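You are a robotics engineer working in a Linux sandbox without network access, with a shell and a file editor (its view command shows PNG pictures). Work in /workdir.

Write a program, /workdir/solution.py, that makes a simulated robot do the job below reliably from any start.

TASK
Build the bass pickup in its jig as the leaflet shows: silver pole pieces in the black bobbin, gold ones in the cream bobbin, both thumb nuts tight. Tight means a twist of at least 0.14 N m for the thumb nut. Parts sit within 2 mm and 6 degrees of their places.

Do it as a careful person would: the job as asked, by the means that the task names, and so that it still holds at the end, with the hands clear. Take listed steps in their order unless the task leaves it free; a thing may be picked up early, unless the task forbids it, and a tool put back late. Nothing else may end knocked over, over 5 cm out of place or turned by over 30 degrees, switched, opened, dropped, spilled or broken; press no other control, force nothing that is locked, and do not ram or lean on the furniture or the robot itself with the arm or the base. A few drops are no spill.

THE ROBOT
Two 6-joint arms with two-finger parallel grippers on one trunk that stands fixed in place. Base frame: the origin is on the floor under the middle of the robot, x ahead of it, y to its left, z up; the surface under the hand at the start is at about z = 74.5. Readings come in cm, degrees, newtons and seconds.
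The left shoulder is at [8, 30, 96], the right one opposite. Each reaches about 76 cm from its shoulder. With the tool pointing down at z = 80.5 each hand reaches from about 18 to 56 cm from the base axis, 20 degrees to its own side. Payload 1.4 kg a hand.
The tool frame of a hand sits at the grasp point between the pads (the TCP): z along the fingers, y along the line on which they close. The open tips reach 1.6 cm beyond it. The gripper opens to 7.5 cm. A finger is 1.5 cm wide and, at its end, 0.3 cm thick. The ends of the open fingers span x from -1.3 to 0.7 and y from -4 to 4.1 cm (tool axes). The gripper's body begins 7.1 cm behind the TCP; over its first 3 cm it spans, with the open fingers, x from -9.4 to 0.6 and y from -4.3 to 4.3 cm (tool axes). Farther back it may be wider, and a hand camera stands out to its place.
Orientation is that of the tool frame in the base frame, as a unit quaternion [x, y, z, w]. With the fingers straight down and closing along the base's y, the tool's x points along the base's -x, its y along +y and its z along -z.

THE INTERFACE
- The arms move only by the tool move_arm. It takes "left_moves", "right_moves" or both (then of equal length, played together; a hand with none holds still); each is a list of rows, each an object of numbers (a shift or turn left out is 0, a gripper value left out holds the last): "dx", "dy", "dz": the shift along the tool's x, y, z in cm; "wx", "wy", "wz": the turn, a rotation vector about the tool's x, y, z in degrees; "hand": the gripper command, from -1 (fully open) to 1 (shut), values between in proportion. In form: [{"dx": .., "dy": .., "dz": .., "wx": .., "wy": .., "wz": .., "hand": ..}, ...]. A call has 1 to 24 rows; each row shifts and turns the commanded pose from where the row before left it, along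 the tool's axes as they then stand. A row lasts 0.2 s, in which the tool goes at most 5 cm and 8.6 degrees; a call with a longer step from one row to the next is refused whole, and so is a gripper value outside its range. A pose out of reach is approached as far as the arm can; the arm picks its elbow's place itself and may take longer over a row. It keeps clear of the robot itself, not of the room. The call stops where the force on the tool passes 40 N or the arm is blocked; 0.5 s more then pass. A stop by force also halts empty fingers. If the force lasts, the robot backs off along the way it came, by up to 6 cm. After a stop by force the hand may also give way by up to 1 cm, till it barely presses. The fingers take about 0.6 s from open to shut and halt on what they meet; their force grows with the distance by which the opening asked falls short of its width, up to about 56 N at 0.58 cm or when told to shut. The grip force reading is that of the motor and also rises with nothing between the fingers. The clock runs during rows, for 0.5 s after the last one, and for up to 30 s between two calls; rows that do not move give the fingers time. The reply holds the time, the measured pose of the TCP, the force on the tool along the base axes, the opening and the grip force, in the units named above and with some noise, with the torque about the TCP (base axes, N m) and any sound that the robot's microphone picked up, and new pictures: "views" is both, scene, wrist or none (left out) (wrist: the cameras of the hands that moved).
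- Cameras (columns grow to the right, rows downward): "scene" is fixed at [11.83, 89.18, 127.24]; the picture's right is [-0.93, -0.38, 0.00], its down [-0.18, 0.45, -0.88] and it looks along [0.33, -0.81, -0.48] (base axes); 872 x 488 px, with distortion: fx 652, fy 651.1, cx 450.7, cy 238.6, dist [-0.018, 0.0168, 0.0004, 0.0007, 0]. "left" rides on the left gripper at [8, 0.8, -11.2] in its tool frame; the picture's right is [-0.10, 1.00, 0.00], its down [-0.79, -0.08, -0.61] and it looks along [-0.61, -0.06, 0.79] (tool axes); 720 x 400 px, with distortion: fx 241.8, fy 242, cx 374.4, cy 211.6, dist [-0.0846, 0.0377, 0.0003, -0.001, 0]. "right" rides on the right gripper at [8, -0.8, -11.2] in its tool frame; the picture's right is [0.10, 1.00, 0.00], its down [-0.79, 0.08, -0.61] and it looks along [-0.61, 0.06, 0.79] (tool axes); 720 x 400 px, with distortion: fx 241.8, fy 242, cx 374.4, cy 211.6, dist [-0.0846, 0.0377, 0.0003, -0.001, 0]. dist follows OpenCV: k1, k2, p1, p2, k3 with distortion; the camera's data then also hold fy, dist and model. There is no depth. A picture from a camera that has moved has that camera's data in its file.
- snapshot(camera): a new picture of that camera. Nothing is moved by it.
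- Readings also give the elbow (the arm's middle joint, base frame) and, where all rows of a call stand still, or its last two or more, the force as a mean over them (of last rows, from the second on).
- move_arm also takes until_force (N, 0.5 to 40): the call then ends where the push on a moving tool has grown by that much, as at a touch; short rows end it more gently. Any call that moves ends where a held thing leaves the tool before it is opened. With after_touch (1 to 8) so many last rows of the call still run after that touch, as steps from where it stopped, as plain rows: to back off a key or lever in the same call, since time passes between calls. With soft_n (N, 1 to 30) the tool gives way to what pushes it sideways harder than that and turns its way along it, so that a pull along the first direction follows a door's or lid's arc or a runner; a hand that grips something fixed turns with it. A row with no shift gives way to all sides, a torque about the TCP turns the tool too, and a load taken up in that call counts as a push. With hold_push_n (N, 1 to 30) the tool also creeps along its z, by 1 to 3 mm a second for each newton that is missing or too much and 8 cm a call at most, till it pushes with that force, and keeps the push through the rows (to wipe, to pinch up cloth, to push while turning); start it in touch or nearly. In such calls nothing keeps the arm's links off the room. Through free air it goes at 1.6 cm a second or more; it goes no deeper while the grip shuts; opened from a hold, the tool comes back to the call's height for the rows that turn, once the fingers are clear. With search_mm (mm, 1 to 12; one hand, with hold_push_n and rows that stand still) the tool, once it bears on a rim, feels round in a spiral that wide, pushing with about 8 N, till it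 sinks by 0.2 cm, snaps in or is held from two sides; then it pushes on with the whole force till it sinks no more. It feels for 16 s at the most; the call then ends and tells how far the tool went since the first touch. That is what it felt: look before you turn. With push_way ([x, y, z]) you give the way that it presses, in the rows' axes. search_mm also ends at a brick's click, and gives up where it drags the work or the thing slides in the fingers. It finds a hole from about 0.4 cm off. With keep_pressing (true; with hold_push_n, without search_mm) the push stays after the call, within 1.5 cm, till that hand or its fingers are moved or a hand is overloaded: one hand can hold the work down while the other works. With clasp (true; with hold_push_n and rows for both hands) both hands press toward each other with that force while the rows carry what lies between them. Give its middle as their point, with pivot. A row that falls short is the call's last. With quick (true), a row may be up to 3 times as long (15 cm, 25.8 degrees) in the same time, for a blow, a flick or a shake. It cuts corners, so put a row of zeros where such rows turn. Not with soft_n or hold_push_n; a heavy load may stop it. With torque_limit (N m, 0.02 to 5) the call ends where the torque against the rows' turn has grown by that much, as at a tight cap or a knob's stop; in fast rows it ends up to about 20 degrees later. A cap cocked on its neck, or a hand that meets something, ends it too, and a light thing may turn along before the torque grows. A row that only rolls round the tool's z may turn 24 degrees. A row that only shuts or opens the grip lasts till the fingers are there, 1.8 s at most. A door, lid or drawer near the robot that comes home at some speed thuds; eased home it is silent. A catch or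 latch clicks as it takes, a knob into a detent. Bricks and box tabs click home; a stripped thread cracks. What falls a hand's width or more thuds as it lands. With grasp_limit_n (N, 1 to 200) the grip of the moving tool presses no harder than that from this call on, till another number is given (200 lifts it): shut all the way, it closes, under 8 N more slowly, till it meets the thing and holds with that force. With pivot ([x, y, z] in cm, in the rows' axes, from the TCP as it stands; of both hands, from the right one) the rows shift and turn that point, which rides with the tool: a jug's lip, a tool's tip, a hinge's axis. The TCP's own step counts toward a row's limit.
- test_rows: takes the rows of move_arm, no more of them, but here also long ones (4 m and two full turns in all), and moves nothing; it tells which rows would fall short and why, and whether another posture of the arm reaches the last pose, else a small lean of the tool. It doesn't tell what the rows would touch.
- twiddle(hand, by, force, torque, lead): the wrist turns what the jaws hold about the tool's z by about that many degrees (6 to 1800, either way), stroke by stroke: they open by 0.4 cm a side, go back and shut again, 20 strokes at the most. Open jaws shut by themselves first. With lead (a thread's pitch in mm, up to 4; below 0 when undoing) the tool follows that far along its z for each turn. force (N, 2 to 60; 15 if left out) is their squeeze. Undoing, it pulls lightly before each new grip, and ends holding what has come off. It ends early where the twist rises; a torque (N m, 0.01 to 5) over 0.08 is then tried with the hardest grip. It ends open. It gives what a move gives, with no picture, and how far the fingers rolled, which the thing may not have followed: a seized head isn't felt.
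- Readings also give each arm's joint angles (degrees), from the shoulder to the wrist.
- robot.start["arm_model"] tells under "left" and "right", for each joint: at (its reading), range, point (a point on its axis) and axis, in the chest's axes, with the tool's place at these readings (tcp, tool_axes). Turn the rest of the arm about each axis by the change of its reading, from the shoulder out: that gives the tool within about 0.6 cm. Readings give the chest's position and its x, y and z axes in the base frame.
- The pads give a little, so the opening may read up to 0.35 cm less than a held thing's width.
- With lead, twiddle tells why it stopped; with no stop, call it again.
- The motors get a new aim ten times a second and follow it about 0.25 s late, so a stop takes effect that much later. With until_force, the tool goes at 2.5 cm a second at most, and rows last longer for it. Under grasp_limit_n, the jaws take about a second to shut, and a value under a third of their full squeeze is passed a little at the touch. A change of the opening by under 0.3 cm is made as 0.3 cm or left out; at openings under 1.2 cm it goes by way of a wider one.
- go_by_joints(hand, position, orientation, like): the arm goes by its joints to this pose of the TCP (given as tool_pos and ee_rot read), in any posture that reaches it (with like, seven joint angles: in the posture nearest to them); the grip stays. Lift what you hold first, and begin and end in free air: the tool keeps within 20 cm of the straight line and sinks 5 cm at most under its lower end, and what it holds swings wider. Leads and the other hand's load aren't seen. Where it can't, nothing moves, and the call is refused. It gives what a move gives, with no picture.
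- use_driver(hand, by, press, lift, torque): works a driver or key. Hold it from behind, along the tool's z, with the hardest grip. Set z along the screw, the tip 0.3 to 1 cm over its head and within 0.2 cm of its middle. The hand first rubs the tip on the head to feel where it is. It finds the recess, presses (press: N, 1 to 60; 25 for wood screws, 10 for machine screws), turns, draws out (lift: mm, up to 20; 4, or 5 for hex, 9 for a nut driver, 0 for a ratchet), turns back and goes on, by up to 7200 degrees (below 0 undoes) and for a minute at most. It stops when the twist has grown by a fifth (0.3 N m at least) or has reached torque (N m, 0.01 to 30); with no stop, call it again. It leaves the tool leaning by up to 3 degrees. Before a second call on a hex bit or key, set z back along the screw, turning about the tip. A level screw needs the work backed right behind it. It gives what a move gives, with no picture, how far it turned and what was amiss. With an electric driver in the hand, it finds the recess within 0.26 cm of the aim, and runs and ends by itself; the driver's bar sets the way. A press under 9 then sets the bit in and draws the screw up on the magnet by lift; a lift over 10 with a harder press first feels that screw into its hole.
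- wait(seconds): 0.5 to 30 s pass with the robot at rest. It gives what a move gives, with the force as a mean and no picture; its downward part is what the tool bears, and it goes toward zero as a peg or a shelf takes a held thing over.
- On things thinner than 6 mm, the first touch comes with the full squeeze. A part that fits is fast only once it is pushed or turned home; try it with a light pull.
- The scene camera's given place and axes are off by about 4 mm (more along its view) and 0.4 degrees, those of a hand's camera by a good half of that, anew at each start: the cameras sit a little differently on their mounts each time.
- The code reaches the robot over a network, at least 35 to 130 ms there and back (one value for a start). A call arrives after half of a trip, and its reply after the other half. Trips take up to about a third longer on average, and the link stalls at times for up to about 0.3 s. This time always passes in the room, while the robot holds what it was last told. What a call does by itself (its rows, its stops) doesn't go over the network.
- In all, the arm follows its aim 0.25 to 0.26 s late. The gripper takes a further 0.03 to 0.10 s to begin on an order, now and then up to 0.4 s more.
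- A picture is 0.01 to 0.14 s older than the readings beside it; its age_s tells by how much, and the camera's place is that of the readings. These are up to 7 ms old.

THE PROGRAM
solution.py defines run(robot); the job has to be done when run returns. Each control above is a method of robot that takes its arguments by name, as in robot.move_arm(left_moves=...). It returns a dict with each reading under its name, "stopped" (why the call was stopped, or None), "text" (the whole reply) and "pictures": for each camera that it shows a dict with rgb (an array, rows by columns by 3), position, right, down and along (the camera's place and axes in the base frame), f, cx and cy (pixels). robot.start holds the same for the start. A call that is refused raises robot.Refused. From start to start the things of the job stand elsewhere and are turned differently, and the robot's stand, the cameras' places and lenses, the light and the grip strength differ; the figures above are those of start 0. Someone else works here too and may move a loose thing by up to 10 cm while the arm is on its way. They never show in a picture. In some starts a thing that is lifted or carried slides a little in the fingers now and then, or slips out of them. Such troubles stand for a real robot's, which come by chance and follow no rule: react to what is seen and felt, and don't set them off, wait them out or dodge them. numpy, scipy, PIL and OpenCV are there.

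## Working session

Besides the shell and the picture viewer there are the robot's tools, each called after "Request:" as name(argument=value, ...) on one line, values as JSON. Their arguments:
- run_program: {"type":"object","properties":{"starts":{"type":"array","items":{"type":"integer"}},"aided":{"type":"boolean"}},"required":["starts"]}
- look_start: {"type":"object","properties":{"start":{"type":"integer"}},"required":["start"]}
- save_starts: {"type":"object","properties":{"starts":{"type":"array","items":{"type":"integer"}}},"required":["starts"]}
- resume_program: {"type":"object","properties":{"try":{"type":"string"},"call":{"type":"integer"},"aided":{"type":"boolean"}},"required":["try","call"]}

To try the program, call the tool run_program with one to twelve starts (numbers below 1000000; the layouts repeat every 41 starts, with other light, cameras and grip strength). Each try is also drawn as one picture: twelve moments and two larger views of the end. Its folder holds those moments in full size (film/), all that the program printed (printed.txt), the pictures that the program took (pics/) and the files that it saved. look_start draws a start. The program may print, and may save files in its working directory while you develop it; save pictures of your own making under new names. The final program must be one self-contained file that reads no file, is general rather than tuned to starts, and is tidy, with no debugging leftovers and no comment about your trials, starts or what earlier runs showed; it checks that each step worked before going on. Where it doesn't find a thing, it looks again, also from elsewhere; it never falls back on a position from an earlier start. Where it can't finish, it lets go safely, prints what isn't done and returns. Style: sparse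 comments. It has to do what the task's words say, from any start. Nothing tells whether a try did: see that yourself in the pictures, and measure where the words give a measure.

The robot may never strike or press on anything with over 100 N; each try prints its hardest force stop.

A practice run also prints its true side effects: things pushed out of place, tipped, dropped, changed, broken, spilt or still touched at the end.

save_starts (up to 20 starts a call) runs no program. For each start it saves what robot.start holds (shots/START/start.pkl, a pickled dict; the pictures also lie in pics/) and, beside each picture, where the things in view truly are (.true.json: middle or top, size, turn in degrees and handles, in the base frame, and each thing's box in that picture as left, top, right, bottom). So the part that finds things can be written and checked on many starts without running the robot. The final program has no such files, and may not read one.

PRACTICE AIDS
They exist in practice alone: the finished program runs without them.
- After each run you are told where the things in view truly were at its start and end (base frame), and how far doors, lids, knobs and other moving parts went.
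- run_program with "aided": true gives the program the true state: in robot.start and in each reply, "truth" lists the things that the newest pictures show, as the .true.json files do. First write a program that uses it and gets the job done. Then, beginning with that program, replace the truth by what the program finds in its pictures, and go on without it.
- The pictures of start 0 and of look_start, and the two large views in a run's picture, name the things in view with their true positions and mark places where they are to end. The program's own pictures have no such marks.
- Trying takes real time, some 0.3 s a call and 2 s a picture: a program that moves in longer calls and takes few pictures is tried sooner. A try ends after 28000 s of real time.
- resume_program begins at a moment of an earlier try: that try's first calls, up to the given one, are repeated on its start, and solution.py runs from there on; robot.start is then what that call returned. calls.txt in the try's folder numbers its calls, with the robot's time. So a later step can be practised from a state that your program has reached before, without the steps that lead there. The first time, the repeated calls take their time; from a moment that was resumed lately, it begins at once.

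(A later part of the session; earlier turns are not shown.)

View /workdir/tmp/m.png

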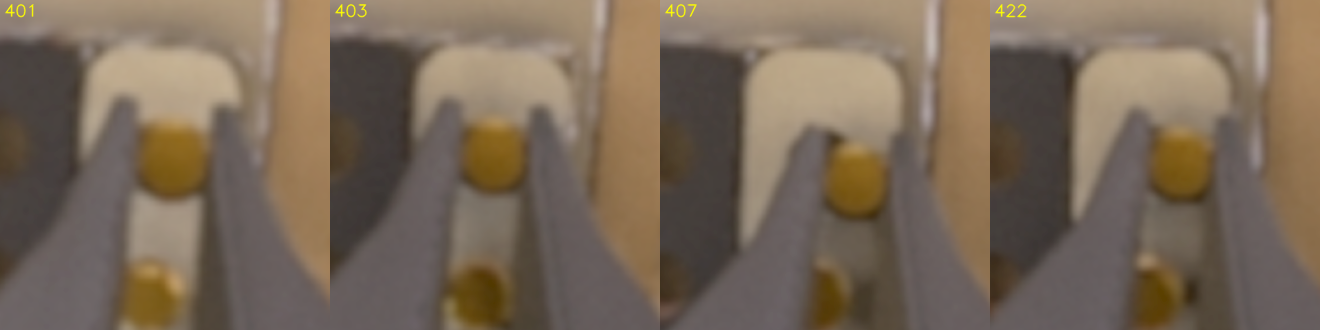

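```bash
cd /workdir; ls; wc -l src/*.py; cat go; cat src/job.py
```

```text
go
lg
old
pics
runs
shots
snap
solution.py
src
st
start0
tmp
   257 src/arm.py
   404 src/bench.py
    89 src/board.py
    36 src/build.py
    44 src/cam.py
    22 src/clear.py
    28 src/dbg.py
   227 src/detect.py
    47 src/dev.py
   114 src/edges.py
   343 src/job.py
    80 src/kin.py
    17 src/mont.py
   179 src/plan.py
    12 src/rect.py
    98 src/rig.py
    81 src/room.py
   204 src/shapes.py
    83 src/xp.py
  2365 total
#!/bin/bash
# go 'body' : snapshot the sources and write a practice driver
rm -rf /workdir/snap; cp -r /workdir/src /workdir/snap
printf "import sys; sys.path.insert(0,'/workdir/snap')\nfrom xp import *\ndef run(robot):\n    %s\n" "$1" > /workdir/solution.py; cd /workdir; python -c "import solution"
from bench import *

NUT_HOME, PITCH, RUN_DOWN, FIRM, ATTEMPTS = 4.1, 0.07, 6.0 * 360, 0.16, 8
QUICK = None  # dev
# How far a part may stand above its seat, and the share of its outline that has to show there.
SEATED = {"bobbin": (0.1, 0.25), "pole": (0.2, 0.36), "cover": (0.18, 0.3), "nut": (0.2, 0.3)}
# The way of a bobbin's lowest corner from its seat, pressing beyond what stops it: x, y, z, pitch, roll.
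DIP = [(-0.45, 0.55, 0.7, 3, 10), (-0.45, 0.55, -0.4, 3, 10), (-0.45, -0.8, -0.4, 3, 10), (-0.45, -0.6, -0.5, 0, 10),
       (0.7, -0.2, -0.6, 0, 10), (0.5, 0, -0.6, 0, 4), (0.1, 0, -0.2, 0, 4)]
DITHER = lattice(np.linspace(-0.24, 0.24, 25), np.linspace(-0.24, 0.24, 25), [0])
TURNING = Grasps(round_grasps(2.15, (0.5, 1.5), (1.2, 1.4), 9.0, range(-30, 51, 5)), SPINS)


def resampled(poses, step):
    """Poses along a turn, about step degrees apart."""
    gap = np.linalg.norm(twist(poses[1], poses[0])[:3])
    shares = np.linspace(0, len(poses) - 1, 1 + math.ceil(gap * (len(poses) - 1) / step))[:-1]
    return [shifted(poses[int(s)], s % 1 * twist(poses[int(s) + 1], poses[int(s)])) for s in shares] + [poses[-1]]


class Job(Bench):
    """The steps of the leaflet."""

    turned, jig_known = 0.0, False

    def measure_jig(self):
        """The baseplate has some play in the jig, so its studs and bobbins are measured again after each firm push."""
        if self.jig_known:
            return
        views = self.views_of([T[:3, 3] * [1, 0.5, 1] for T in self.studs for _ in range(2)], 15, (-40, 40, 40, -40))
        for k, T in enumerate(self.studs):
            found, _, share = fit_part(STUD_POST, T, spread_in(np.eye(3), [0.1] * 3, (0.1, 0.1, 0.01)), views, 0.18, self.things(near=T))
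            self.studs[k] = found if share > 0.25 else T
            note("stud", found[:3, 3], share, self.robot.plate())
        for part in self.parts:
            if part.fitted and part.shape is BOBBIN and not any(p.fitted for p in self.parts if p.shape is COVER):
                T = self.plate @ frame(None, (math.copysign(ROW, part.pose[0, 3]), 0, 0.65))
                part.pose = fit_part(BOBBIN, T, spread_in(np.eye(3), (0.1, 0.1, 0.3), (0.04, 0.04, 0.01)), views, 0.1, self.things(part, T))[0]
                note("bobbin", part.pose[:3, 3], twist(part.pose, T), truth(self, BOBBIN, part.pose))
        self.jig_known = True

    @property
    def plate(self):
        a, b = (T[:3, 3] for T in self.studs)
        return frame(rot([0, 0, math.degrees(math.atan2(a[0] - b[0], b[1] - a[1]))]), (*(a + b)[:2] / 2, PLATE))

    def see_in_jig(self, part, seat, guesses):
        """Measures a part that has been let go in the jig, starting from guesses (pose, play of turns, play of shifts)."""
        (rise, least), views, others = SEATED[part.shape.name], [], self.things(part, seat)
        for sides in ((-40, 40), (70, 0, -70)):
            views += self.views_of([seat[:3, 3]] * 3, 16, sides)
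            fits = [fit_part(part.shape, T, spread_in(np.eye(3), turn, shift), views, 2 * max(shift), others) for T, turn, shift in guesses]
            T, _, share = fits[np.argmax([fit[2] - 0.04 * (k > 0) for k, fit in enumerate(fits)])]
            note("  in jig", twist(T, seat), np.array([f[2] for f in fits]), truth(self, part.shape, T))
            if share > least and T[2, 3] < seat[2, 3] + rise:
                break
        if share < least:
            raise Trouble(f"the {part.shape.name} is not where it was put")
        part.pose, part.sharp = T, True
        self.map_room()
        if T[2, 3] > seat[2, 3] + rise:
            raise Trouble(f"the {part.shape.name} is not down in its place")

    def guide(self, poses):
        """Leads the held part slowly through these poses, as far as what it meets lets it."""
        arm = self.holder
        corners = [arm.pose] + [T @ inv(self.in_hand) for T in poses]
        path = []
        for a, b in zip(corners, corners[1:]):
            d = twist(b, a)
            n = 1 + int(np.linalg.norm(d[3:]) / 0.15 + np.linalg.norm(d[:3]) / 2)
            path += [arm.joints_for(shifted(a, d * (k + 1) / n)) for k in range(n)]
        self.check(arm.follow(path, free=False))

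    def fit_bobbin(self, part, x):
        """Dips one corner into the pocket, slides it against the end rail and then the far rail, and lets the rest drop in."""
        seat = self.plate @ frame(None, (x, 0, 0.65))
        corner = frame(None, (1.1, -4.4, -0.65))

        def dipped(x, y, z, pitch, roll):
            return seat @ corner @ frame(rot([pitch, roll, 0]), (x, y, z)) @ inv(corner)

        start = dipped(*DIP[0])
        self.fetch(part, start)
        way_up = inv(start) @ self.carry(start, 2.0)
        for height in (0.7, 0.0):
            self.see_held()
            self.check(self.holder.line(raised(start, height) @ way_up @ inv(self.in_hand), 0.5))
        self.guide([dipped(*step) @ way_up for step in DIP[1:]])
        note("  stir", twist(self.holder.pose @ self.in_hand, seat @ way_up), truth(self, BOBBIN, seat))
        self.release(seat)
        guesses = [(seat, (0.2, 0.3, 0.4), (0.06, 0.06, 0.015)), (raised(seat, 0.35), (1, 3, 2), (0.3, 0.3, 0.15))]
        guesses += [(raised(seat, 0.2) @ frame(rot([0, s, 0])), (0.5, 1.5, 1), (0.25, 0.1, 0.04)) for s in (11, -11)]
        guesses += [(raised(seat, 0.17) @ frame(rot([s, 0, 0])), (0.2, 0.3, 0.4), (0.06, 0.2, 0.015)) for s in (2.3, -2.3)]
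        self.see_in_jig(part, seat, guesses)

    def rest_on_rim(self, view, pose):
        """Corrects the part's place in the hand, given that it stands on the rim at the height of pose."""
        shape, T = self.held.shape, view.tool @ self.in_hand
        sight, rise, others = unit(T[:3, 3] - view.T[:3, 3]), pose[2, 3] - T[2, 3], self.things(near=T)
        starts = [frame(None, (*along * sight[:2], rise)) @ T for along in (np.clip(rise / min(sight[2], -0.1), -0.5, 0.5), 0)]
        fits = [fit_part(shape, start, spread_in(np.eye(3), [0.7] * 3, (0.15, 0.15, 0.03)), [view], 0.28, others) for start in starts]
        on_rim = max(fits, key=lambda fit: fit[2])[0]
        note("  on rim", np.array([f[2] for f in fits]), twist(on_rim, T), "sight %.2f" % sight[2], truth(self, shape, on_rim))
        self.in_hand = inv(view.tool) @ on_rim

    def engage(self, pose, mouths, depth):
        """Lowers the held part from this pose, at which it just meets its mates at the mouths, till it is on or in them."""
        arm, shape, mouths, rim = self.holder, self.held.shape, np.array(mouths), mouths[0][2]

        def tips():
            return move(self.in_hand @ inv(pose), mouths)

        def sink(by):
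            arm.sink(tips().mean(0), rim - by)
            self.check()
            return rim - move(arm.pose, tips().mean(0))[2]

        def touch_beside():
            """The camera cannot tell how far the part stands out of the fingers; a touch beside the mouth does."""
            self.see_held()
            arm.aim(tips(), mouths + 0.42 * (np.copysign(away, (away[0], mouths[0, 1], 0)) if shape is NUT else away), 0.1)
            if sink(0.6) > 0.4:
                sink(1.1)
            self.rest_on_rim(arm.look(), pose)
            sink(-0.5)

        self.see_held()
        self.check(arm.line(raised(pose, 0.55) @ inv(self.in_hand), 0.7))
        away = unit((pose - arm.pose @ arm.mount)[:3, 3] * [1, 1, 0])
        hope = np.exp(50 * (DITHER @ away) ** 2 - 100 * (DITHER ** 2).sum(1))
        for peck in range(12):
            if shape is not COVER and peck % 3 == 0:
                touch_beside()
            if shape is COVER or peck % 3 == 0:
                self.see_held()
            else:
                arm.look()
            arm.aim(tips(), mouths + DITHER[hope.argmax()])
            caught = sink(0.5) > 0.12
            tried = (move(arm.pose, tips()) - mouths).mean(0)
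            note("  tried", DITHER[hope.argmax()], tried)
            hope *= 1 - 0.85 * np.exp(-130 * ((DITHER - tried)[:, :2] ** 2).sum(1))
            if (caught or shape is NUT) and sink(depth + 0.15) < depth - 0.15:
                note("  wiggle", rim - move(arm.pose, tips().mean(0))[2])
                self.guide([frame(None, (x, y, -depth - 0.1)) @ pose for x, y in ((0.15, 0), (0, 0.15), (-0.15, 0), (0, -0.15), (0, 0))])
            view = arm.look()
            T = view.tool @ self.in_hand
            spread = spread_in(np.eye(3), [0.7] * 3, (0.04, 0.04, 0.3))
            inside = fit_part(shape, frame(T[:3, :3], (*pose[:2, 3], T[2, 3])), spread, [view], 0.4, self.things(near=T))[0]
            felt, seen = pose[2, 3] - T[2, 3], pose[2, 3] - inside[2, 3]
            note("  peck felt %.2f seen %.2f" % (felt, seen), "T", twist(T, pose), truth(self, shape, pose), arm.q)
            beside = np.linalg.norm(T[:2, 3] - pose[:2, 3]) > 0.3 and felt > depth + 0.15
            if felt > 0.3 and seen > 0.3 and not beside:
                self.in_hand = inv(view.tool) @ inside
                return
            if shape is COVER and felt < 0.3:
                self.rest_on_rim(view, pose)
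            sink(-0.5)
        raise Trouble(f"the {shape.name} will not go on")

    def fit_pole(self, part, x, y):
        bobbin = next(p for p in self.parts if p.shape is BOBBIN and p.pose[0, 3] * x > 0)
        mouth = move(bobbin.pose, (0, y, 0.65))
        goal = frame(None, mouth + (0, 0, 0.3))
        self.fetch(part, goal)
        pose = raised(self.carry(goal, 2.3), 0.8)
        self.engage(pose, [mouth], 0.7)
        seat = raised(pose, -1.3)
        self.release(seat)
        self.see_in_jig(part, seat, [(raised(seat, z), [0.5 + z] * 3, (0.1, 0.1, 0.03 + z / 10)) for z in (0.0, 0.7, 1.3)])

    def fit_cover(self, part):
        seat = raised(self.plate, 1.0)
        goal = raised(seat, 0.8)
        self.fetch(part, goal)
        pose = raised(self.carry(goal, 2.3), 0.5)
        self.engage(pose, [T[:3, 3] + (0, 0, 0.65) for T in self.studs], 0.55)
        self.release(seat)
        self.see_in_jig(part, seat, [(seat, [0.3] * 3, (0.06, 0.06, 0.03)), (raised(seat, 0.7), [4] * 3, (0.2, 0.2, 0.4))])

    def fit_nut(self, part, number):
        stud = self.studs[number]
        if np.linalg.norm(part.pose[:2, 3] - stud[:2, 3]) > 0.3 or part.pose[2, 3] > NUT_HOME + 0.7 or not part.sharp:
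            goal, self.turned = raised(stud, 1.55), 0.0
            self.fetch(part, goal)
            pose = raised(self.carry(goal, 2.0), 0.6)
            self.engage(pose, [stud[:3, 3] + (0, 0, 0.65)], 0.6)
            self.release(raised(pose, -0.6))
            self.see_in_jig(part, part.pose, [(part.pose, [1.0] * 3, (0.06, 0.06, 0.15))])
        self.tighten(part)

    def strokes(self, part):
        """For each hand that can turn the nut, the tool's poses along its best stroke; the better hand comes first."""
        self.map_room(part)
        found = []
        for arm in self.arms.values():
            cost, T = all_costs(arm, self.room, TURNING, frame(None, (*part.pose[:2, 3], NUT_HOME)), 0.9)
            best = (-np.inf,)
            for steps in range(2, 13):
                runs = np.array([np.roll(cost, -k, 0) for k in range(steps + 1)])
                worth = math.log(steps) - 0.25 * runs.max(0) - 0.25 * runs.mean(0) - 0.3 * TURNING.costs
                first, k = np.unravel_index(worth.argmax(), worth.shape)
                if worth[first, k] > best[0]:
                    best = (worth[first, k], arm, [T[(first + n) % len(SPINS), k] for n in range(steps, -1, -1)])
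            found += [best] * (len(best) > 1)
        self.map_room()
        return [way[1:] for way in sorted(found, key=lambda way: -way[0])]

    def turn(self, arm, stroke, height, force, idle=None):
        """One stroke at the nut and back; gives the angle and the twists felt. With the idle twist, it feels its way and ends once the nut holds."""
        start = raised(stroke[0], height)
        for _ in range(2):
            if np.linalg.norm(twist(start, arm.pose)[3:]) > 0.17:
                arm.line(start)
        start, poses, twists = arm.pose, resampled(stroke, 8.0), []
        arm.grip(0, force)
        stopped = None if 1.8 < arm.width < 2.4 else "the fingers missed the nut"
        done = 1
        for end in [len(poses)] if idle is None else range(2, len(poses) + 1):
            if stopped or idle is not None and sum(t > idle + 0.1 for t in twists) > 4:
                break
            stopped, done = arm.follow([arm.joints_for(raised(T, height - 0.2)) for T in poses[done:end]], free=False), end
            twists.append(arm.reply[arm.hand + "_wrist_torque"][2])
        angle = -twist(arm.pose, start)[2]
        note("  stroke %.0f" % angle, force, twists, arm.width, twist(start, raised(stroke[0], height))[3:], self.robot.nut(start))
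        arm.grip(3.1)
        if stopped:
            self.withdraw(arm)
            raise Trouble(stopped)
        arm.follow([arm.joints_for(raised(poses[k], height + 0.1 * (k > 0))) for k in range(done - 2, -1, -1)])
        return angle, twists

    def tighten(self, part):
        """Runs the nut down, then goes on with a hard grip till several strokes have met a twist well above what is asked."""
        for arm, stroke in self.strokes(part):
            self.use(arm.hand)
            self.exit = np.eye(4)
            self.travel(arm, raised(stroke[0], 3.0), opening=3.1)
            arm.look()
            arm.follow([arm.joints_for(raised(T, 3.0)) for T in stroke[1:3]])
            idle, firm, slack = [arm.reply[arm.hand + "_wrist_torque"][2]], 0, 0
            for count in range(200):
                height, feeling = max(0.4 - PITCH * self.turned / 360, 0), self.turned > RUN_DOWN
                if count == 0:
                    arm.follow([arm.joints_for(raised(stroke[0], height + h)) for h in (2.6, 2.1, 1.1, 0)])
                if count % 5 == 0 or count == 1:
                    self.refit(part, [arm.look()], 0.3)
                if count == QUICK: return self.withdraw(arm)  # dev
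                angle, twists = self.turn(arm, stroke, height, *(48 + 4 * slack, np.median(idle)) if feeling else [33])
                self.turned += angle
                part.pose[2, 3] = NUT_HOME + height
                if not feeling:
                    idle += twists
                elif np.mean(sorted(twists)[-2:]) > np.median(idle) + FIRM:
                    firm += 1
                else:
                    slack += 1
                if firm > 3 or slack > 8:
                    break
            self.withdraw(arm)
            home = frame(None, (*part.pose[:2, 3], NUT_HOME))
            self.see_in_jig(part, home, [(home, [0.5] * 3, (0.06, 0.06, 0.15))])
            if firm > 3:
                self.turned = 0.0
                return
        raise Trouble("the nut does not feel tight")

    def choose(self, shape):
        """The next part of this shape to try: pale for a shade of 1, dark for -1, any for 0."""
        loose, shade = [p for p in self.parts if p.shape is shape and not p.fitted], self.shade
        for _ in range(3):
            known = [p for p in loose if p.pose is not None]
            doubt = -0.3 if len(known) == len(loose) else 0.0
            right = [p for p in known if p.paleness * shade >= 0] or [p for p in known if p.paleness * shade > doubt]
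            if right:
                return min(right, key=lambda p: (p.pose[2, 3] < PLATE, p.failures, -p.paleness * shade))
            if len(known) == len(loose):
                max(known, key=lambda p: p.paleness * shade).pose = None
            self.take_stock(self.survey())
        raise Trouble(f"no {shape.name} is to be found")

    def attempt(self, shape, shade, fit, *place):
        self.shade = shade
        for _ in range(ATTEMPTS):
            part = None
            try:
                if self.held:
                    self.set_down()
                self.measure_jig()
                part = self.choose(shape)
                fit(part, *place)
                part.fitted, self.jig_known = True, shape is POLE and sum(p.fitted for p in self.parts if p.shape is POLE) not in (3, 7)
                return True
            except (Trouble, ValueError, self.robot.Refused) as trouble:
                print("Trying again:", trouble)
                self.jig_known = False
                if part:
                    part.failures += 1
        return False

    def steps_left(self):
        steps = [("cream bobbin", BOBBIN, 1, self.fit_bobbin, ROW), ("black bobbin", BOBBIN, -1, self.fit_bobbin, -ROW)]
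        for name, shade, x in (("gold", -1, ROW), ("silver", 1, -ROW)):
            steps += [(f"{name} pole {k + 1}", POLE, shade, self.fit_pole, x, y) for k, y in enumerate(HOLE_ROW)]
        steps += [("cover", COVER, 0, self.fit_cover)] + [(f"thumb nut {k + 1}", NUT, 0, self.fit_nut, k) for k in (0, 1)]
        return steps[sum(p.fitted for p in self.parts):]

    def clear_hands(self):
        for _ in range(3):
            try:
                if self.held:
                    self.set_down()
                for hand in sorted(self.busy):
                    self.park(self.arms[hand])
                return
            except (Trouble, ValueError, self.robot.Refused) as trouble:
                print("On the way out:", trouble)

    def build(self):
        self.take_stock(self.survey())
        for _, *step in self.steps_left():
            if not self.attempt(*step):
                break
        self.clear_hands()
        return [name for name, *_ in self.steps_left()]


def locate_board(robot):
    """Seeks the board with the fixed camera, and then with all cameras while the hands rise and draw aside."""
    board = find_board(View(robot.start["pictures"]["scene"]))
    for _ in range(3):
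        if board is None:
            robot.move_arm(left_moves=[{"dy": 2.5, "dz": -1.0}] * 2, right_moves=[{"dy": -2.5, "dz": -1.0}] * 2)
            boards = (find_board(View(robot.snapshot(camera=name)["pictures"][name])) for name in ("scene", *HANDS))
            board = next((found for found in boards if found is not None), None)
    return board


def run(robot):
    board = locate_board(robot)
    undone = ["the board with the jig was not found"] if board is None else Job(robot, board).build()
    print("Not done: " + ", ".join(undone) if undone else "The pickup is built and both thumb nuts are tight.")
```

```bash
cd /workdir; cat src/bench.py
```

```text
from rig import *

STOCK = ((COVER, 1), (BOBBIN, 2), (NUT, 2), (POLE, 8))


def truth(bench, shape, T): return bench.robot.error(shape, T)  # dev
class Part:
    """A part's pose is None while it is lost, and sharp once it has been measured from near by."""

    def __init__(self, shape):
        self.shape, self.pose, self.paleness = shape, None, 0.0
        self.sharp, self.fitted, self.failures = False, False, 0


def backed(T, distance):
    """The pose drawn back upward in the plane of its fingers."""
    return frame(None, distance * unit([0, 0, 1] - T[2, 1] * T[:3, 1])) @ T


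def between_pads(T):
    """Where closing fingers bring a round part that was at T (tool axes)."""
    slant, pad = T[1, 2] * (abs(T[1, 2]) < 0.85), frame(None, (0, 0, 1.05))
    T = pad @ frame(rot(np.degrees(np.arcsin(slant)) * unit(np.cross([0, 1, 0], T[:3, 2])))) @ inv(pad) @ T
    return frame(T[:3, :3], T[:3, 3] * [1, 0, 1])


def distinct(marks, order, gap, count):
    """The first so many in this order whose marks lie apart."""
    chosen = []
    while len(order) and len(chosen) < count:
        chosen.append(order[0])
        order = order[np.linalg.norm(marks[order] - marks[order[0]], axis=1) > gap]
    return np.array(chosen)


def spread_in(R, turn, shift):
    """A covariance of turns and shifts that are given along the axes R."""
    both = np.kron(np.eye(2), R)
    return both @ np.diag(np.r_[turn, shift]) ** 2 @ both.T


class Bench(Rig):
    """Finding, taking and setting down the parts."""

    def __init__(self, robot, board):
        super().__init__(robot, board)
        self.parts = [Part(shape) for shape, count in STOCK for _ in range(count)]
        self.studs = [frame(None, (0, y, PLATE + 0.65)) for y in (-STUD, STUD)]
        self.held, self.holder, self.in_hand, self.held_width = None, None, None, 0.0
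        self.exit, self.alike, self.shade = np.eye(4), None, 0
        self.misses, self.pushed, self.chance = [], [], np.random.default_rng(0)

    def things(self, but=None, near=None):
        found = [(p.shape, p.pose) for p in self.parts if p is not but and p is not self.held and p.pose is not None] + [RAILS_AT]
        return [(shape, T) for shape, T in found if near is None or np.linalg.norm(T[:3, 3] - near[:3, 3]) < shape.radius + 7]

    def map_room(self, but=None):
        self.room.update(self.things(but) + [(STUD_POST, T) for T in self.studs])

    def take_stock(self, views, wanted=None):
        """Looks in the views for the wanted part, or for all that are lost."""
        evidence = Evidence(views, self.board)
        for thing in self.things():
            evidence.explain(*thing)
        for shape, _ in STOCK:
            lost = [p for p in self.parts if p.shape is shape and p.pose is None and wanted in (None, p)]
            for part, T in zip(lost, evidence.find(shape, len(lost), self.things(), self.misses) if lost else []):
                part.pose, part.sharp = T, wanted is part or shape is POLE and abs(T[2, 2]) > 0.9
                part.paleness = paleness(shape, T, views) if shape in (POLE, BOBBIN) else 0.0
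                note("found", shape.name, T[:3, 3], T[:3, 2], "%.2f" % part.paleness, truth(self, shape, T))
        self.map_room()

    def views_of(self, targets, distance, turns):
        """Pictures of the targets from these sides, by the hand that sees them better."""
        views = []
        for target, turn in zip(targets, turns):
            options = {hand: self.viewpoint(hand, target, distance, turn) for hand in HANDS}
            hand = min(HANDS, key=lambda h: options[h][0] + 1.5 * (h not in self.busy))
            if options[hand][0] < np.inf:
                views.append(self.view_from(self.use(hand), options[hand][1]))
        return views

    def look_for(self, part, trail=()):
        """Seeks a part at the place where it was last and along its trail, and then farther round it."""
        place, views = np.r_[part.pose[:2, 3], 0.5], []
        if support(*place[:2]) > 1 and self.refit(part, self.views_of([part.pose[:3, 3]] * 2, 16, (-30, 30))):
            part.sharp = True
            return
        for targets, turns in (([place, place, *trail], (-35, 35, 35, -35)), (place + lattice((7, -7), (7, -7), [0]), (0, 0, 0, 0))):
            views += self.views_of(targets, 20, np.add(turns, self.chance.normal() * 10 * min(part.failures, 2)))
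            part.pose = None
            self.take_stock(views, part)
            if part.pose is not None:
                part.sharp = np.linalg.norm(part.pose[:2, 3] - place[:2]) < 6
                return
        raise Trouble(f"a {part.shape.name} is lost")

    def refit(self, part, views, reach=0.6):
        """Measures a part anew where it rests. Tells whether it is there."""
        spread = spread_in(np.eye(3), (0.5, 0.5, 4), (reach / 2, reach / 2, 0.02))
        others = self.things(part, part.pose)
        T, _, share = max((fit_part(part.shape, part.pose, spread, views, r, others) for r in (0.1, reach)), key=lambda fit: fit[2])
        note("  refit", part.shape.name, "share %.2f" % share, twist(T, part.pose), [v.agree for v in views], truth(self, part.shape, T))
        if share > 0.22:
            part.pose = T
        return share > (0.22 if reach < 0.5 else 0.3)

    def spots(self, part, toward, count=5):
        """Free, flat places where a part can be set down."""
        self.map_room(part)
        size = part.shape.radius
        P = move(inv(self.board), lattice(np.arange(28, 54, 2.0), np.arange(-46, 47, 2.0), [FELT_HEIGHT]))
        ring = np.concatenate([circle(np.zeros(3), r, 16)[:, 0] for r in np.linspace(0.1, 1, 5)])
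        ground, around = support(P[:, 0], P[:, 1]), P[:, None] + ring * (size + 0.6)
        flat = np.ptp(support(around[..., 0], around[..., 1]), axis=1) < 0.01
        T = np.array([frame(None, (*p[:2], z)) for p, z in zip(P, ground)])
        free = flat & (ground < 0.1) & (self.room.gaps(T, ring * (size + 1.2), [1])[0] > -1.0)
        roomy = sum(np.maximum(self.room.gaps(T, ring * (size + more), [2])[0], -2) for more in (1, 3, 6))
        cost = np.linalg.norm(P - toward, axis=1) / 20 + np.abs(move(self.board, P)[:, 0] - 42) / 8 - roomy / 2 - ground
        chosen = []
        for k in np.flatnonzero(free)[np.argsort(cost[free])]:
            if len(chosen) < count and all(np.linalg.norm(T[k, :3, 3] - other[:3, 3]) > 12 for other in chosen):
                chosen.append(T[k])
        return chosen

    def rests(self, part, toward, ways):
        """Poses in which the part may be set down on its way."""
        return [spot @ raised(way, -move(way, part.shape.points)[:, 2].min()) for spot in self.spots(part, toward) for way in ways]

    def hardness(self, grasps, at):
        """What the easiest grasp of a part at this pose costs, with the arm, the tool's pose and the grasp's number."""
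        options = []
        for arm in self.arms.values():
            cost, T = reach_costs(arm, self.room, grasps, at)
            k = np.argmin(cost + grasps.costs)
            options.append((min(cost[k] + grasps.costs[k], HOPELESS), arm, T[k], k))
        return min(options, key=lambda option: option[0])

    def pushes(self, shape, at):
        """The pushes that the arms can give a part at this pose: their costs, the new poses, and each one's arm, path and kind."""
        found = []
        # A corner in a hole presses the part down, and felt then holds it fast.
        for in_hole in (False, True)[:1 + int(support(*at[:2, 3]) < 0)]:
            frames, poses, risks = slides(self.room, shape, at, in_hole)
            fingers, efforts = PUSHERS[in_hole]
            for arm, line in ((arm, line) for arm in self.arms.values() for line in np.flatnonzero(np.isfinite(risks).any(1))):
                T = frames[line] @ fingers[:, None]
                on = T[:, 0, :2, 2] @ unit(at[:2, 3] - arm.shoulder) > 0.65 * np.linalg.norm(T[:, 0, :2, 2], axis=1)
                if on.any():
                    T, cost = T[on], np.maximum.accumulate(arm.strain(T[on][:, ::2]), 1) + efforts[on, None]
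                    on = cost < np.inf
                    cost[on] += self.room.crowding(T[:, ::2][on], 0.0, 0.0)
                    cost = risks[line] + 0.3 * np.maximum.accumulate(cost, 1).repeat(2, 1)[:, 1:]
                    kind = np.r_[frames[line, 0, :2, 0], in_hole]
                    found += [(cost[:, k].min(), poses[line, k], (arm, raised(T[cost[:, k].argmin(), :k + 1], -0.45 * in_hole), poses[line, k], kind))
                              for k in np.flatnonzero(cost.min(0) < np.inf)]
        return found

    def remoteness(self, T):
        """A rough measure of how hard flat parts are to bring within reach: best is near, pointing at a shoulder and not behind the board."""
        out = T[..., None, :2, 3] - [arm.shoulder for arm in self.arms.values()]
        far = (np.linalg.norm(out, axis=-1) + 3 * np.abs(unit(out) @ T[..., :2, :1])[..., 0]).min(-1)
        x, y = T[..., 0, 3], T[..., 1, 3]
        return 0.7 * (far.clip(60, None) + (x > 10) * (support(x, y) < 0) * np.maximum(36 - np.abs(y), 0))

    def plan_push(self, part):
        """Looks some pushes ahead for a way to where a flat part is easier to take. Gives the gain and the first push."""
        grasps, beam, seen, plans = GRASPS[part.shape.name], [(0.0, part.pose, None)], [], []
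        failed = [kind for place, kind in self.pushed if np.linalg.norm(place - part.pose[:3, 3]) < 1.5]
        for depth in range(10):
            seen += [at for _, at, _ in beam]
            options = [(cost + 1 + more + 4 * sum(first is None and np.linalg.norm(push[3] - kind) < 0.6 for kind in failed), end, first or push)
                       for cost, at, first in beam for more, end, push in self.pushes(part.shape, at)]
            ends = np.array([end for _, end, _ in options] + seen)
            marks = np.c_[ends[:, :2, 3], 3 * np.linalg.matrix_power(ends[:, :2, :2], 2)[:, 0]]
            costs = np.array([cost for cost, _, _ in options] + [-np.inf] * len(seen)) + self.remoteness(ends)
            chosen = np.array([k for k in distinct(marks, np.argsort(costs), 1.0, 150) if k < len(options)])
            if not len(chosen):
                break
            hard = np.array([self.hardness(grasps, ends[k])[0] for k in chosen])
            plans += [(h >= HOPELESS, costs[k] + h, options[k][2]) for k, h in zip(chosen, hard)]
            beam = [options[k] for k in distinct(marks, chosen[np.argsort(costs[chosen] + hard)], 2.5, 6)]
            note("   beam", len(options), "%.1f %.1f" % ((costs[chosen] + hard).min(), hard.min()), *[np.r_[T[:2, 3], (rotvec(T[:3, :3])[2] + 90) % 180 - 90].round() for _, T, _ in beam])
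            if hard.min() < (3 if depth < 2 else HOPELESS):
                break
        _, cost, push = min(plans, key=lambda plan: plan[:2], default=(True, np.inf, None))
        return self.remoteness(part.pose) + self.hardness(grasps, part.pose)[0] - cost, push

    def push(self, part, arm, path, end, kind):
        self.pushed.append((part.pose[:3, 3], kind))
        self.use(arm.hand)
        self.map_room()
        self.travel(arm, raised(path[0], 2.4), opening=0.0)
        for height in (1.3, 0.9, 0.0):
            arm.look()
            arm.line(raised(path[0], height), 0.7, free=height > 0)
        note("  push from", twist(arm.pose, path[0]), arm.q, truth(self, part.shape, part.pose))
        arm.follow([arm.joints_for(shifted(a, twist(b, a) * k / 3)) for a, b in zip(path, path[1:]) for k in (1, 2, 3)], free=False)
        note("  push to", twist(arm.pose, path[-1]), arm.q, truth(self, part.shape, end))
        start, part.pose, part.sharp = part.pose, end, False
        arm.line(frame(None, 0.5 * unit((path[0] - path[-1])[:3, 3]) + (0, 0, 2.5)) @ arm.pose, 0.7)
        self.map_room()
        way = (start - end)[:3, 3] * [1, 1, 0]
        self.look_for(part, [np.r_[end[:2, 3], 0.5] + share * way for share in (0.5, 1.0) if np.linalg.norm(way) > 8])

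    def ease(self, part, stuck):
        """Moves a part that is hard to take to a better place, if that is worth it. Tells whether it did."""
        self.map_room(part)
        if part.shape.name in ROUGH_GRASPS:
            cost, arm, T, k = self.hardness(ROUGH_GRASPS[part.shape.name], part.pose)
            note("rough", part.shape.name, part.pose[:3, 3], arm.hand, "%.1f" % cost, arm.joints_for(T))
            if cost >= HOPELESS or not stuck:
                return False
            self.pick(part, arm, T, ROUGH_GRASPS[part.shape.name], k)
            self.set_down()
            return True
        if abs(part.pose[2, 2]) < 0.5 or part.pose[2, 3] > PLATE:
            return False
        gain, push = self.plan_push(part)
        note("push", part.shape.name, part.pose[:3, 3], "yaw %.0f gain %.1f" % ((rotvec(part.pose[:3, :3])[2] + 90) % 180 - 90, gain), *(push and (push[0].hand, push[2][:3, 3], "%.0f" % ((rotvec(push[2][:3, :3])[2] + 90) % 180 - 90), push[1][0][2, :3], push[1][0][:2, 3], (push[1][-1] - push[1][0])[:2, 3], push[3][2]) or ()))
        if push is None or gain < 0 and not stuck:
            return False
        self.push(part, *push)
        return True

    def route(self, part, goal):
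        """The first leg of a part's best way to its goal: the grasp's cost, the arm, its pose, the grasps, the one to use, and where to go."""
        shape, grasps = part.shape, GRASPS[part.shape.name]
        halfway, on_side = (part.pose[:3, 3] + goal[:3, 3]) / 2, shape is BOBBIN and abs(part.pose[2, 2]) < 0.5
        self.map_room(part)

        def costs(at, **options):
            return np.array([reach_costs(arm, self.room, grasps, at, **options)[0] for arm in self.arms.values()])

        if on_side:
            part.pose = max(part.pose @ grasps.alike, key=lambda T: T[2, 0] + 0.1 * unit(T[:3, 3]) @ T[:3, 2])
            grasps = FACE_GRASPS
        start = costs(part.pose) + grasps.costs + [[0.3 * (hand not in self.busy)] for hand in HANDS]
        start += self.chance.random(start.shape) * min(part.failures, 3)
        if on_side:
            # Let go at this slant, it falls flat.
            targets = self.rests(part, halfway, SPINS[::3] @ frame(rot([0, -45, 0])))
            total = start + [costs(at) for at in targets]
        else:
            end = costs(goal, steep=40 if shape in (POLE, NUT) else 3) + np.where(grasps.exits.any(1) | (shape is not BOBBIN), 0, np.inf)
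            targets, total = [goal], (start + end)[None]
        if not on_side and total.min() > REGRASP + 1:
            ways = {NUT: [np.eye(4), *SPINS[::3] @ frame(NUT_LYING)], POLE: [np.eye(4), *SPINS[:18:3] @ frame(LYING)]}.get(shape, SPINS[:18:3])
            rests = self.rests(part, halfway, ways)
            there = np.array([costs(at) for at in rests])
            last = (there + end + grasps.costs).min((1, 2)) + REGRASP
            more = np.array([((c + there + grasps.costs).min((1, 2)) + last).min() for c in there]) + REGRASP
            targets, total = targets + rests, np.r_[total, start + there + np.minimum(last, more)[:, None, None]]
        leg, hand, k = np.unravel_index(total.argmin(), total.shape)
        arm = self.arms[HANDS[hand]]
        note("route", shape.name, part.pose[:3, 3], arm.hand, "cost %.1f direct %.1f start %.1f" % (total.min(), total[0].min(), start[hand, k]), "to", targets[leg][:3, 3], targets[leg][:3, 2], "G", rotvec(DOWN @ grasps.poses[k][:3, :3]).round(), grasps.poses[k][:3, 3])
        cost = start[hand, k] if np.isfinite(total.min()) else np.inf
        return cost, arm, reach_costs(arm, self.room, grasps, part.pose)[1][k], grasps, k, targets[leg]

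    def pick(self, part, arm, T, grasps, number):
        self.use(arm.hand)
        self.map_room(part)
        grasp, self.alike = inv(part.pose) @ T, grasps.alike
        width, self.exit = grasps.widths[number], frame(None, grasps.exits[number])
        in_holes = grasps.exits[number].any()
        spare = 0.65 if in_holes else next((s for s in (1.8, 1.4, 1.0) if self.room.gaps(T, finger_points(width + s), [1])[0] > 0), 0.8)
        self.map_room()
        self.travel(arm, backed(T @ self.exit, 2.0 if in_holes else part.shape.size[2] / 2 + 2.5), opening=width + spare)
        stops, views = [grasp @ self.exit] * int(in_holes) + [grasp], []
        for k in range(8):
            views.append(arm.look())
            if not self.refit(part, views[-1:], 0.3 if k else 0.6):
                self.give_up(part, arm, "is not where it was")
            off = twist(part.pose @ stops[0], arm.pose)
            note("  off", off, arm.q)
            if np.linalg.norm(off[3:5]) < 0.17 + 0.03 * k and abs(off[5]) < 0.11 + 0.03 * k + 0.2 * (len(stops) - 1):
                stops.pop(0)
                if not stops:
                    break
            if k == 7 or arm.line(part.pose @ stops[0], 1.0):
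                self.give_up(part, arm, "cannot be reached")
        if part.shape is POLE:
            before, part.paleness = part.paleness, (part.paleness + 2 * paleness(part.shape, part.pose, views)) / 3
            note("  paleness %.2f -> %.2f" % (before, part.paleness))
            self.check_colour(part, before, arm)
        if in_holes:
            arm.sink(FINGER_CORNER, move(arm.pose, FINGER_CORNER)[2] - 0.25)
        arm.grip(0, GRIP[part.shape.name])
        note("  closed", arm.width, width)
        if not width - 0.45 < arm.width < width + 0.3:
            self.misses.append(part.pose[:3, 3])
            arm.grip(width + spare)
            self.give_up(part, arm, "was missed by the fingers")
        view = arm.look()
        if part.shape in (POLE, NUT):
            part.pose = view.tool @ between_pads(inv(view.tool) @ part.pose)
        self.refit(part, [view], 0.3)
        self.held, self.holder, self.in_hand, self.held_width = part, arm, inv(view.tool) @ part.pose, arm.width
        note("  in hand", self.in_hand[:3, 3], self.in_hand[:3, 2])
        self.map_room()
        self.check(arm.line(backed(arm.pose, 2.5), 1.0))

    def give_up(self, part, arm, why):
        part.sharp = False
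        if arm:
            self.withdraw(arm)
        raise Trouble(f"the {part.shape.name} {why}")

    def check_colour(self, part, before, arm=None):
        if part.paleness * self.shade < 0 <= before * self.shade:
            if arm:
                self.withdraw(arm)
            raise Trouble(f"the {part.shape.name} is of the other colour")

    def check(self, stopped=None):
        """Makes sure that the part is still in the hand."""
        if self.holder.width < self.held_width - 0.4 or stopped:
            raise Trouble(stopped or "the part slipped out")

    def see_held(self):
        """Measures where the part sits in the fingers; how far it is from the camera cannot be seen."""
        arm, shape = self.holder, self.held.shape
        view = arm.look()
        T = view.tool @ self.in_hand
        sight, others = unit(T[:3, 3] - view.T[:3, 3]), self.things(near=T)
        spread = spread_in(view.tool[:3, :3], (0.7, 1.0 if shape in (POLE, NUT) else 3.0, 0.7), (0, 0, 0))
        spread[3:, 3:] = 0.12 ** 2 * (np.eye(3) - 0.97 * np.outer(sight, sight))
        fits = [fit_part(shape, T, spread, [view], 0.3, others)]
        fits += [fit_part(shape, T, spread, [view], 0.1, others), fit_part(shape, T, 6 * spread, [view], 0.65, others)]
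        T = fits[np.argmax([fit[2] - handicap for fit, handicap in zip(fits, (0, 0.03, 0.12))])][0]
        note("  held", shape.name, "shares", np.array([f[2] for f in fits]), twist(inv(view.tool) @ T, self.in_hand), view.agree, truth(self, shape, T))
        self.in_hand = inv(view.tool) @ T

    def carry(self, target, height):
        """Brings the held part to this height over its target. Gives the pose that it is to take there."""
        arm, shape = self.holder, self.held.shape
        grasps = Grasps([(inv(self.in_hand), self.held_width, 0.0, None)], self.alike)
        cost, T = reach_costs(arm, self.room, grasps, target, spare=0.4, least=-0.25)
        note("carry cost", cost)
        if not np.isfinite(cost[0]):
            raise Trouble(f"the {shape.name} sits badly in the hand")
        self.travel(arm, raised(T[0], height), move(self.in_hand, shape.points))
        self.check()
        return T[0] @ self.in_hand

    def lower(self, pose):
        """Moves the held part onto this pose and lets go."""
        arm = self.holder
        for height in (0.6, -0.1):
            self.see_held()
            goal = raised(pose, height) @ inv(self.in_hand)
            self.check(arm.line(goal, 0.5, free=height > 0))
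            note("  lower", twist(arm.pose, goal))
        self.release(pose)

    def release(self, pose):
        arm, part = self.holder, self.held
        arm.grip(self.held_width + 0.7)
        part.pose, part.sharp, self.held = pose, False, None
        self.withdraw(arm)
        self.map_room()

    def withdraw(self, arm):
        out = arm.pose @ self.exit
        arm.follow([arm.joints_for(backed(out, height)) for height in (0, 0.6, 1.2, 1.9, 2.6)])

    def set_down(self):
        """Frees the hand: a part that is still held is put on a free spot just as it sits in the fingers."""
        arm, part = self.holder, self.held
        arm.grip(0, GRIP[part.shape.name])
        if arm.width > self.held_width - 0.4:
            arm.line(raised(arm.pose, 2.0))
            load = move(self.in_hand, part.shape.points)
            now = frame((arm.pose @ self.in_hand)[:3, :3]) @ inv(self.in_hand)
            low = min(move(now, load)[:, 2].min(), move(now, finger_points(arm.width))[:, 2].min() - 0.1)
            poses = np.array([raised(spot, -low) @ turn @ now for spot in self.spots(part, arm.pose[:3, 3]) for turn in SPINS])
            goal = poses[np.argmin(arm.strain(poses) + arm.strain(raised(poses, 3.0)) + self.room.crowding(raised(poses, 0.3), arm.width, 0.7))]
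            self.travel(arm, raised(goal, 1.5), load)
            arm.look()
            arm.line(goal, 0.5, free=False)
        self.release(arm.pose @ self.in_hand)

    def fetch(self, part, goal):
        """Ends with the part in a hand that can put it at its goal."""
        before = part.paleness
        for _ in range(10):
            for _ in range(2):
                if not part.sharp:
                    self.look_for(part)
            self.check_colour(part, before)
            cost, *grasp, target = self.route(part, goal)
            if cost > 4.5 and self.ease(part, np.isinf(cost) or part.failures > 1):
                continue
            if np.isinf(cost):
                self.give_up(part, None, "is out of the hands' reach")
            self.pick(part, *grasp)
            if target is goal:
                return
            self.lower(self.carry(target, 1.5))
        raise Trouble(f"the {part.shape.name} cannot be taken the right way")


REGRASP, HOPELESS = 2.0, 14.0
GRIP = {"pole": 25, "nut": 25, "bobbin": 28, "cover": 28}
```

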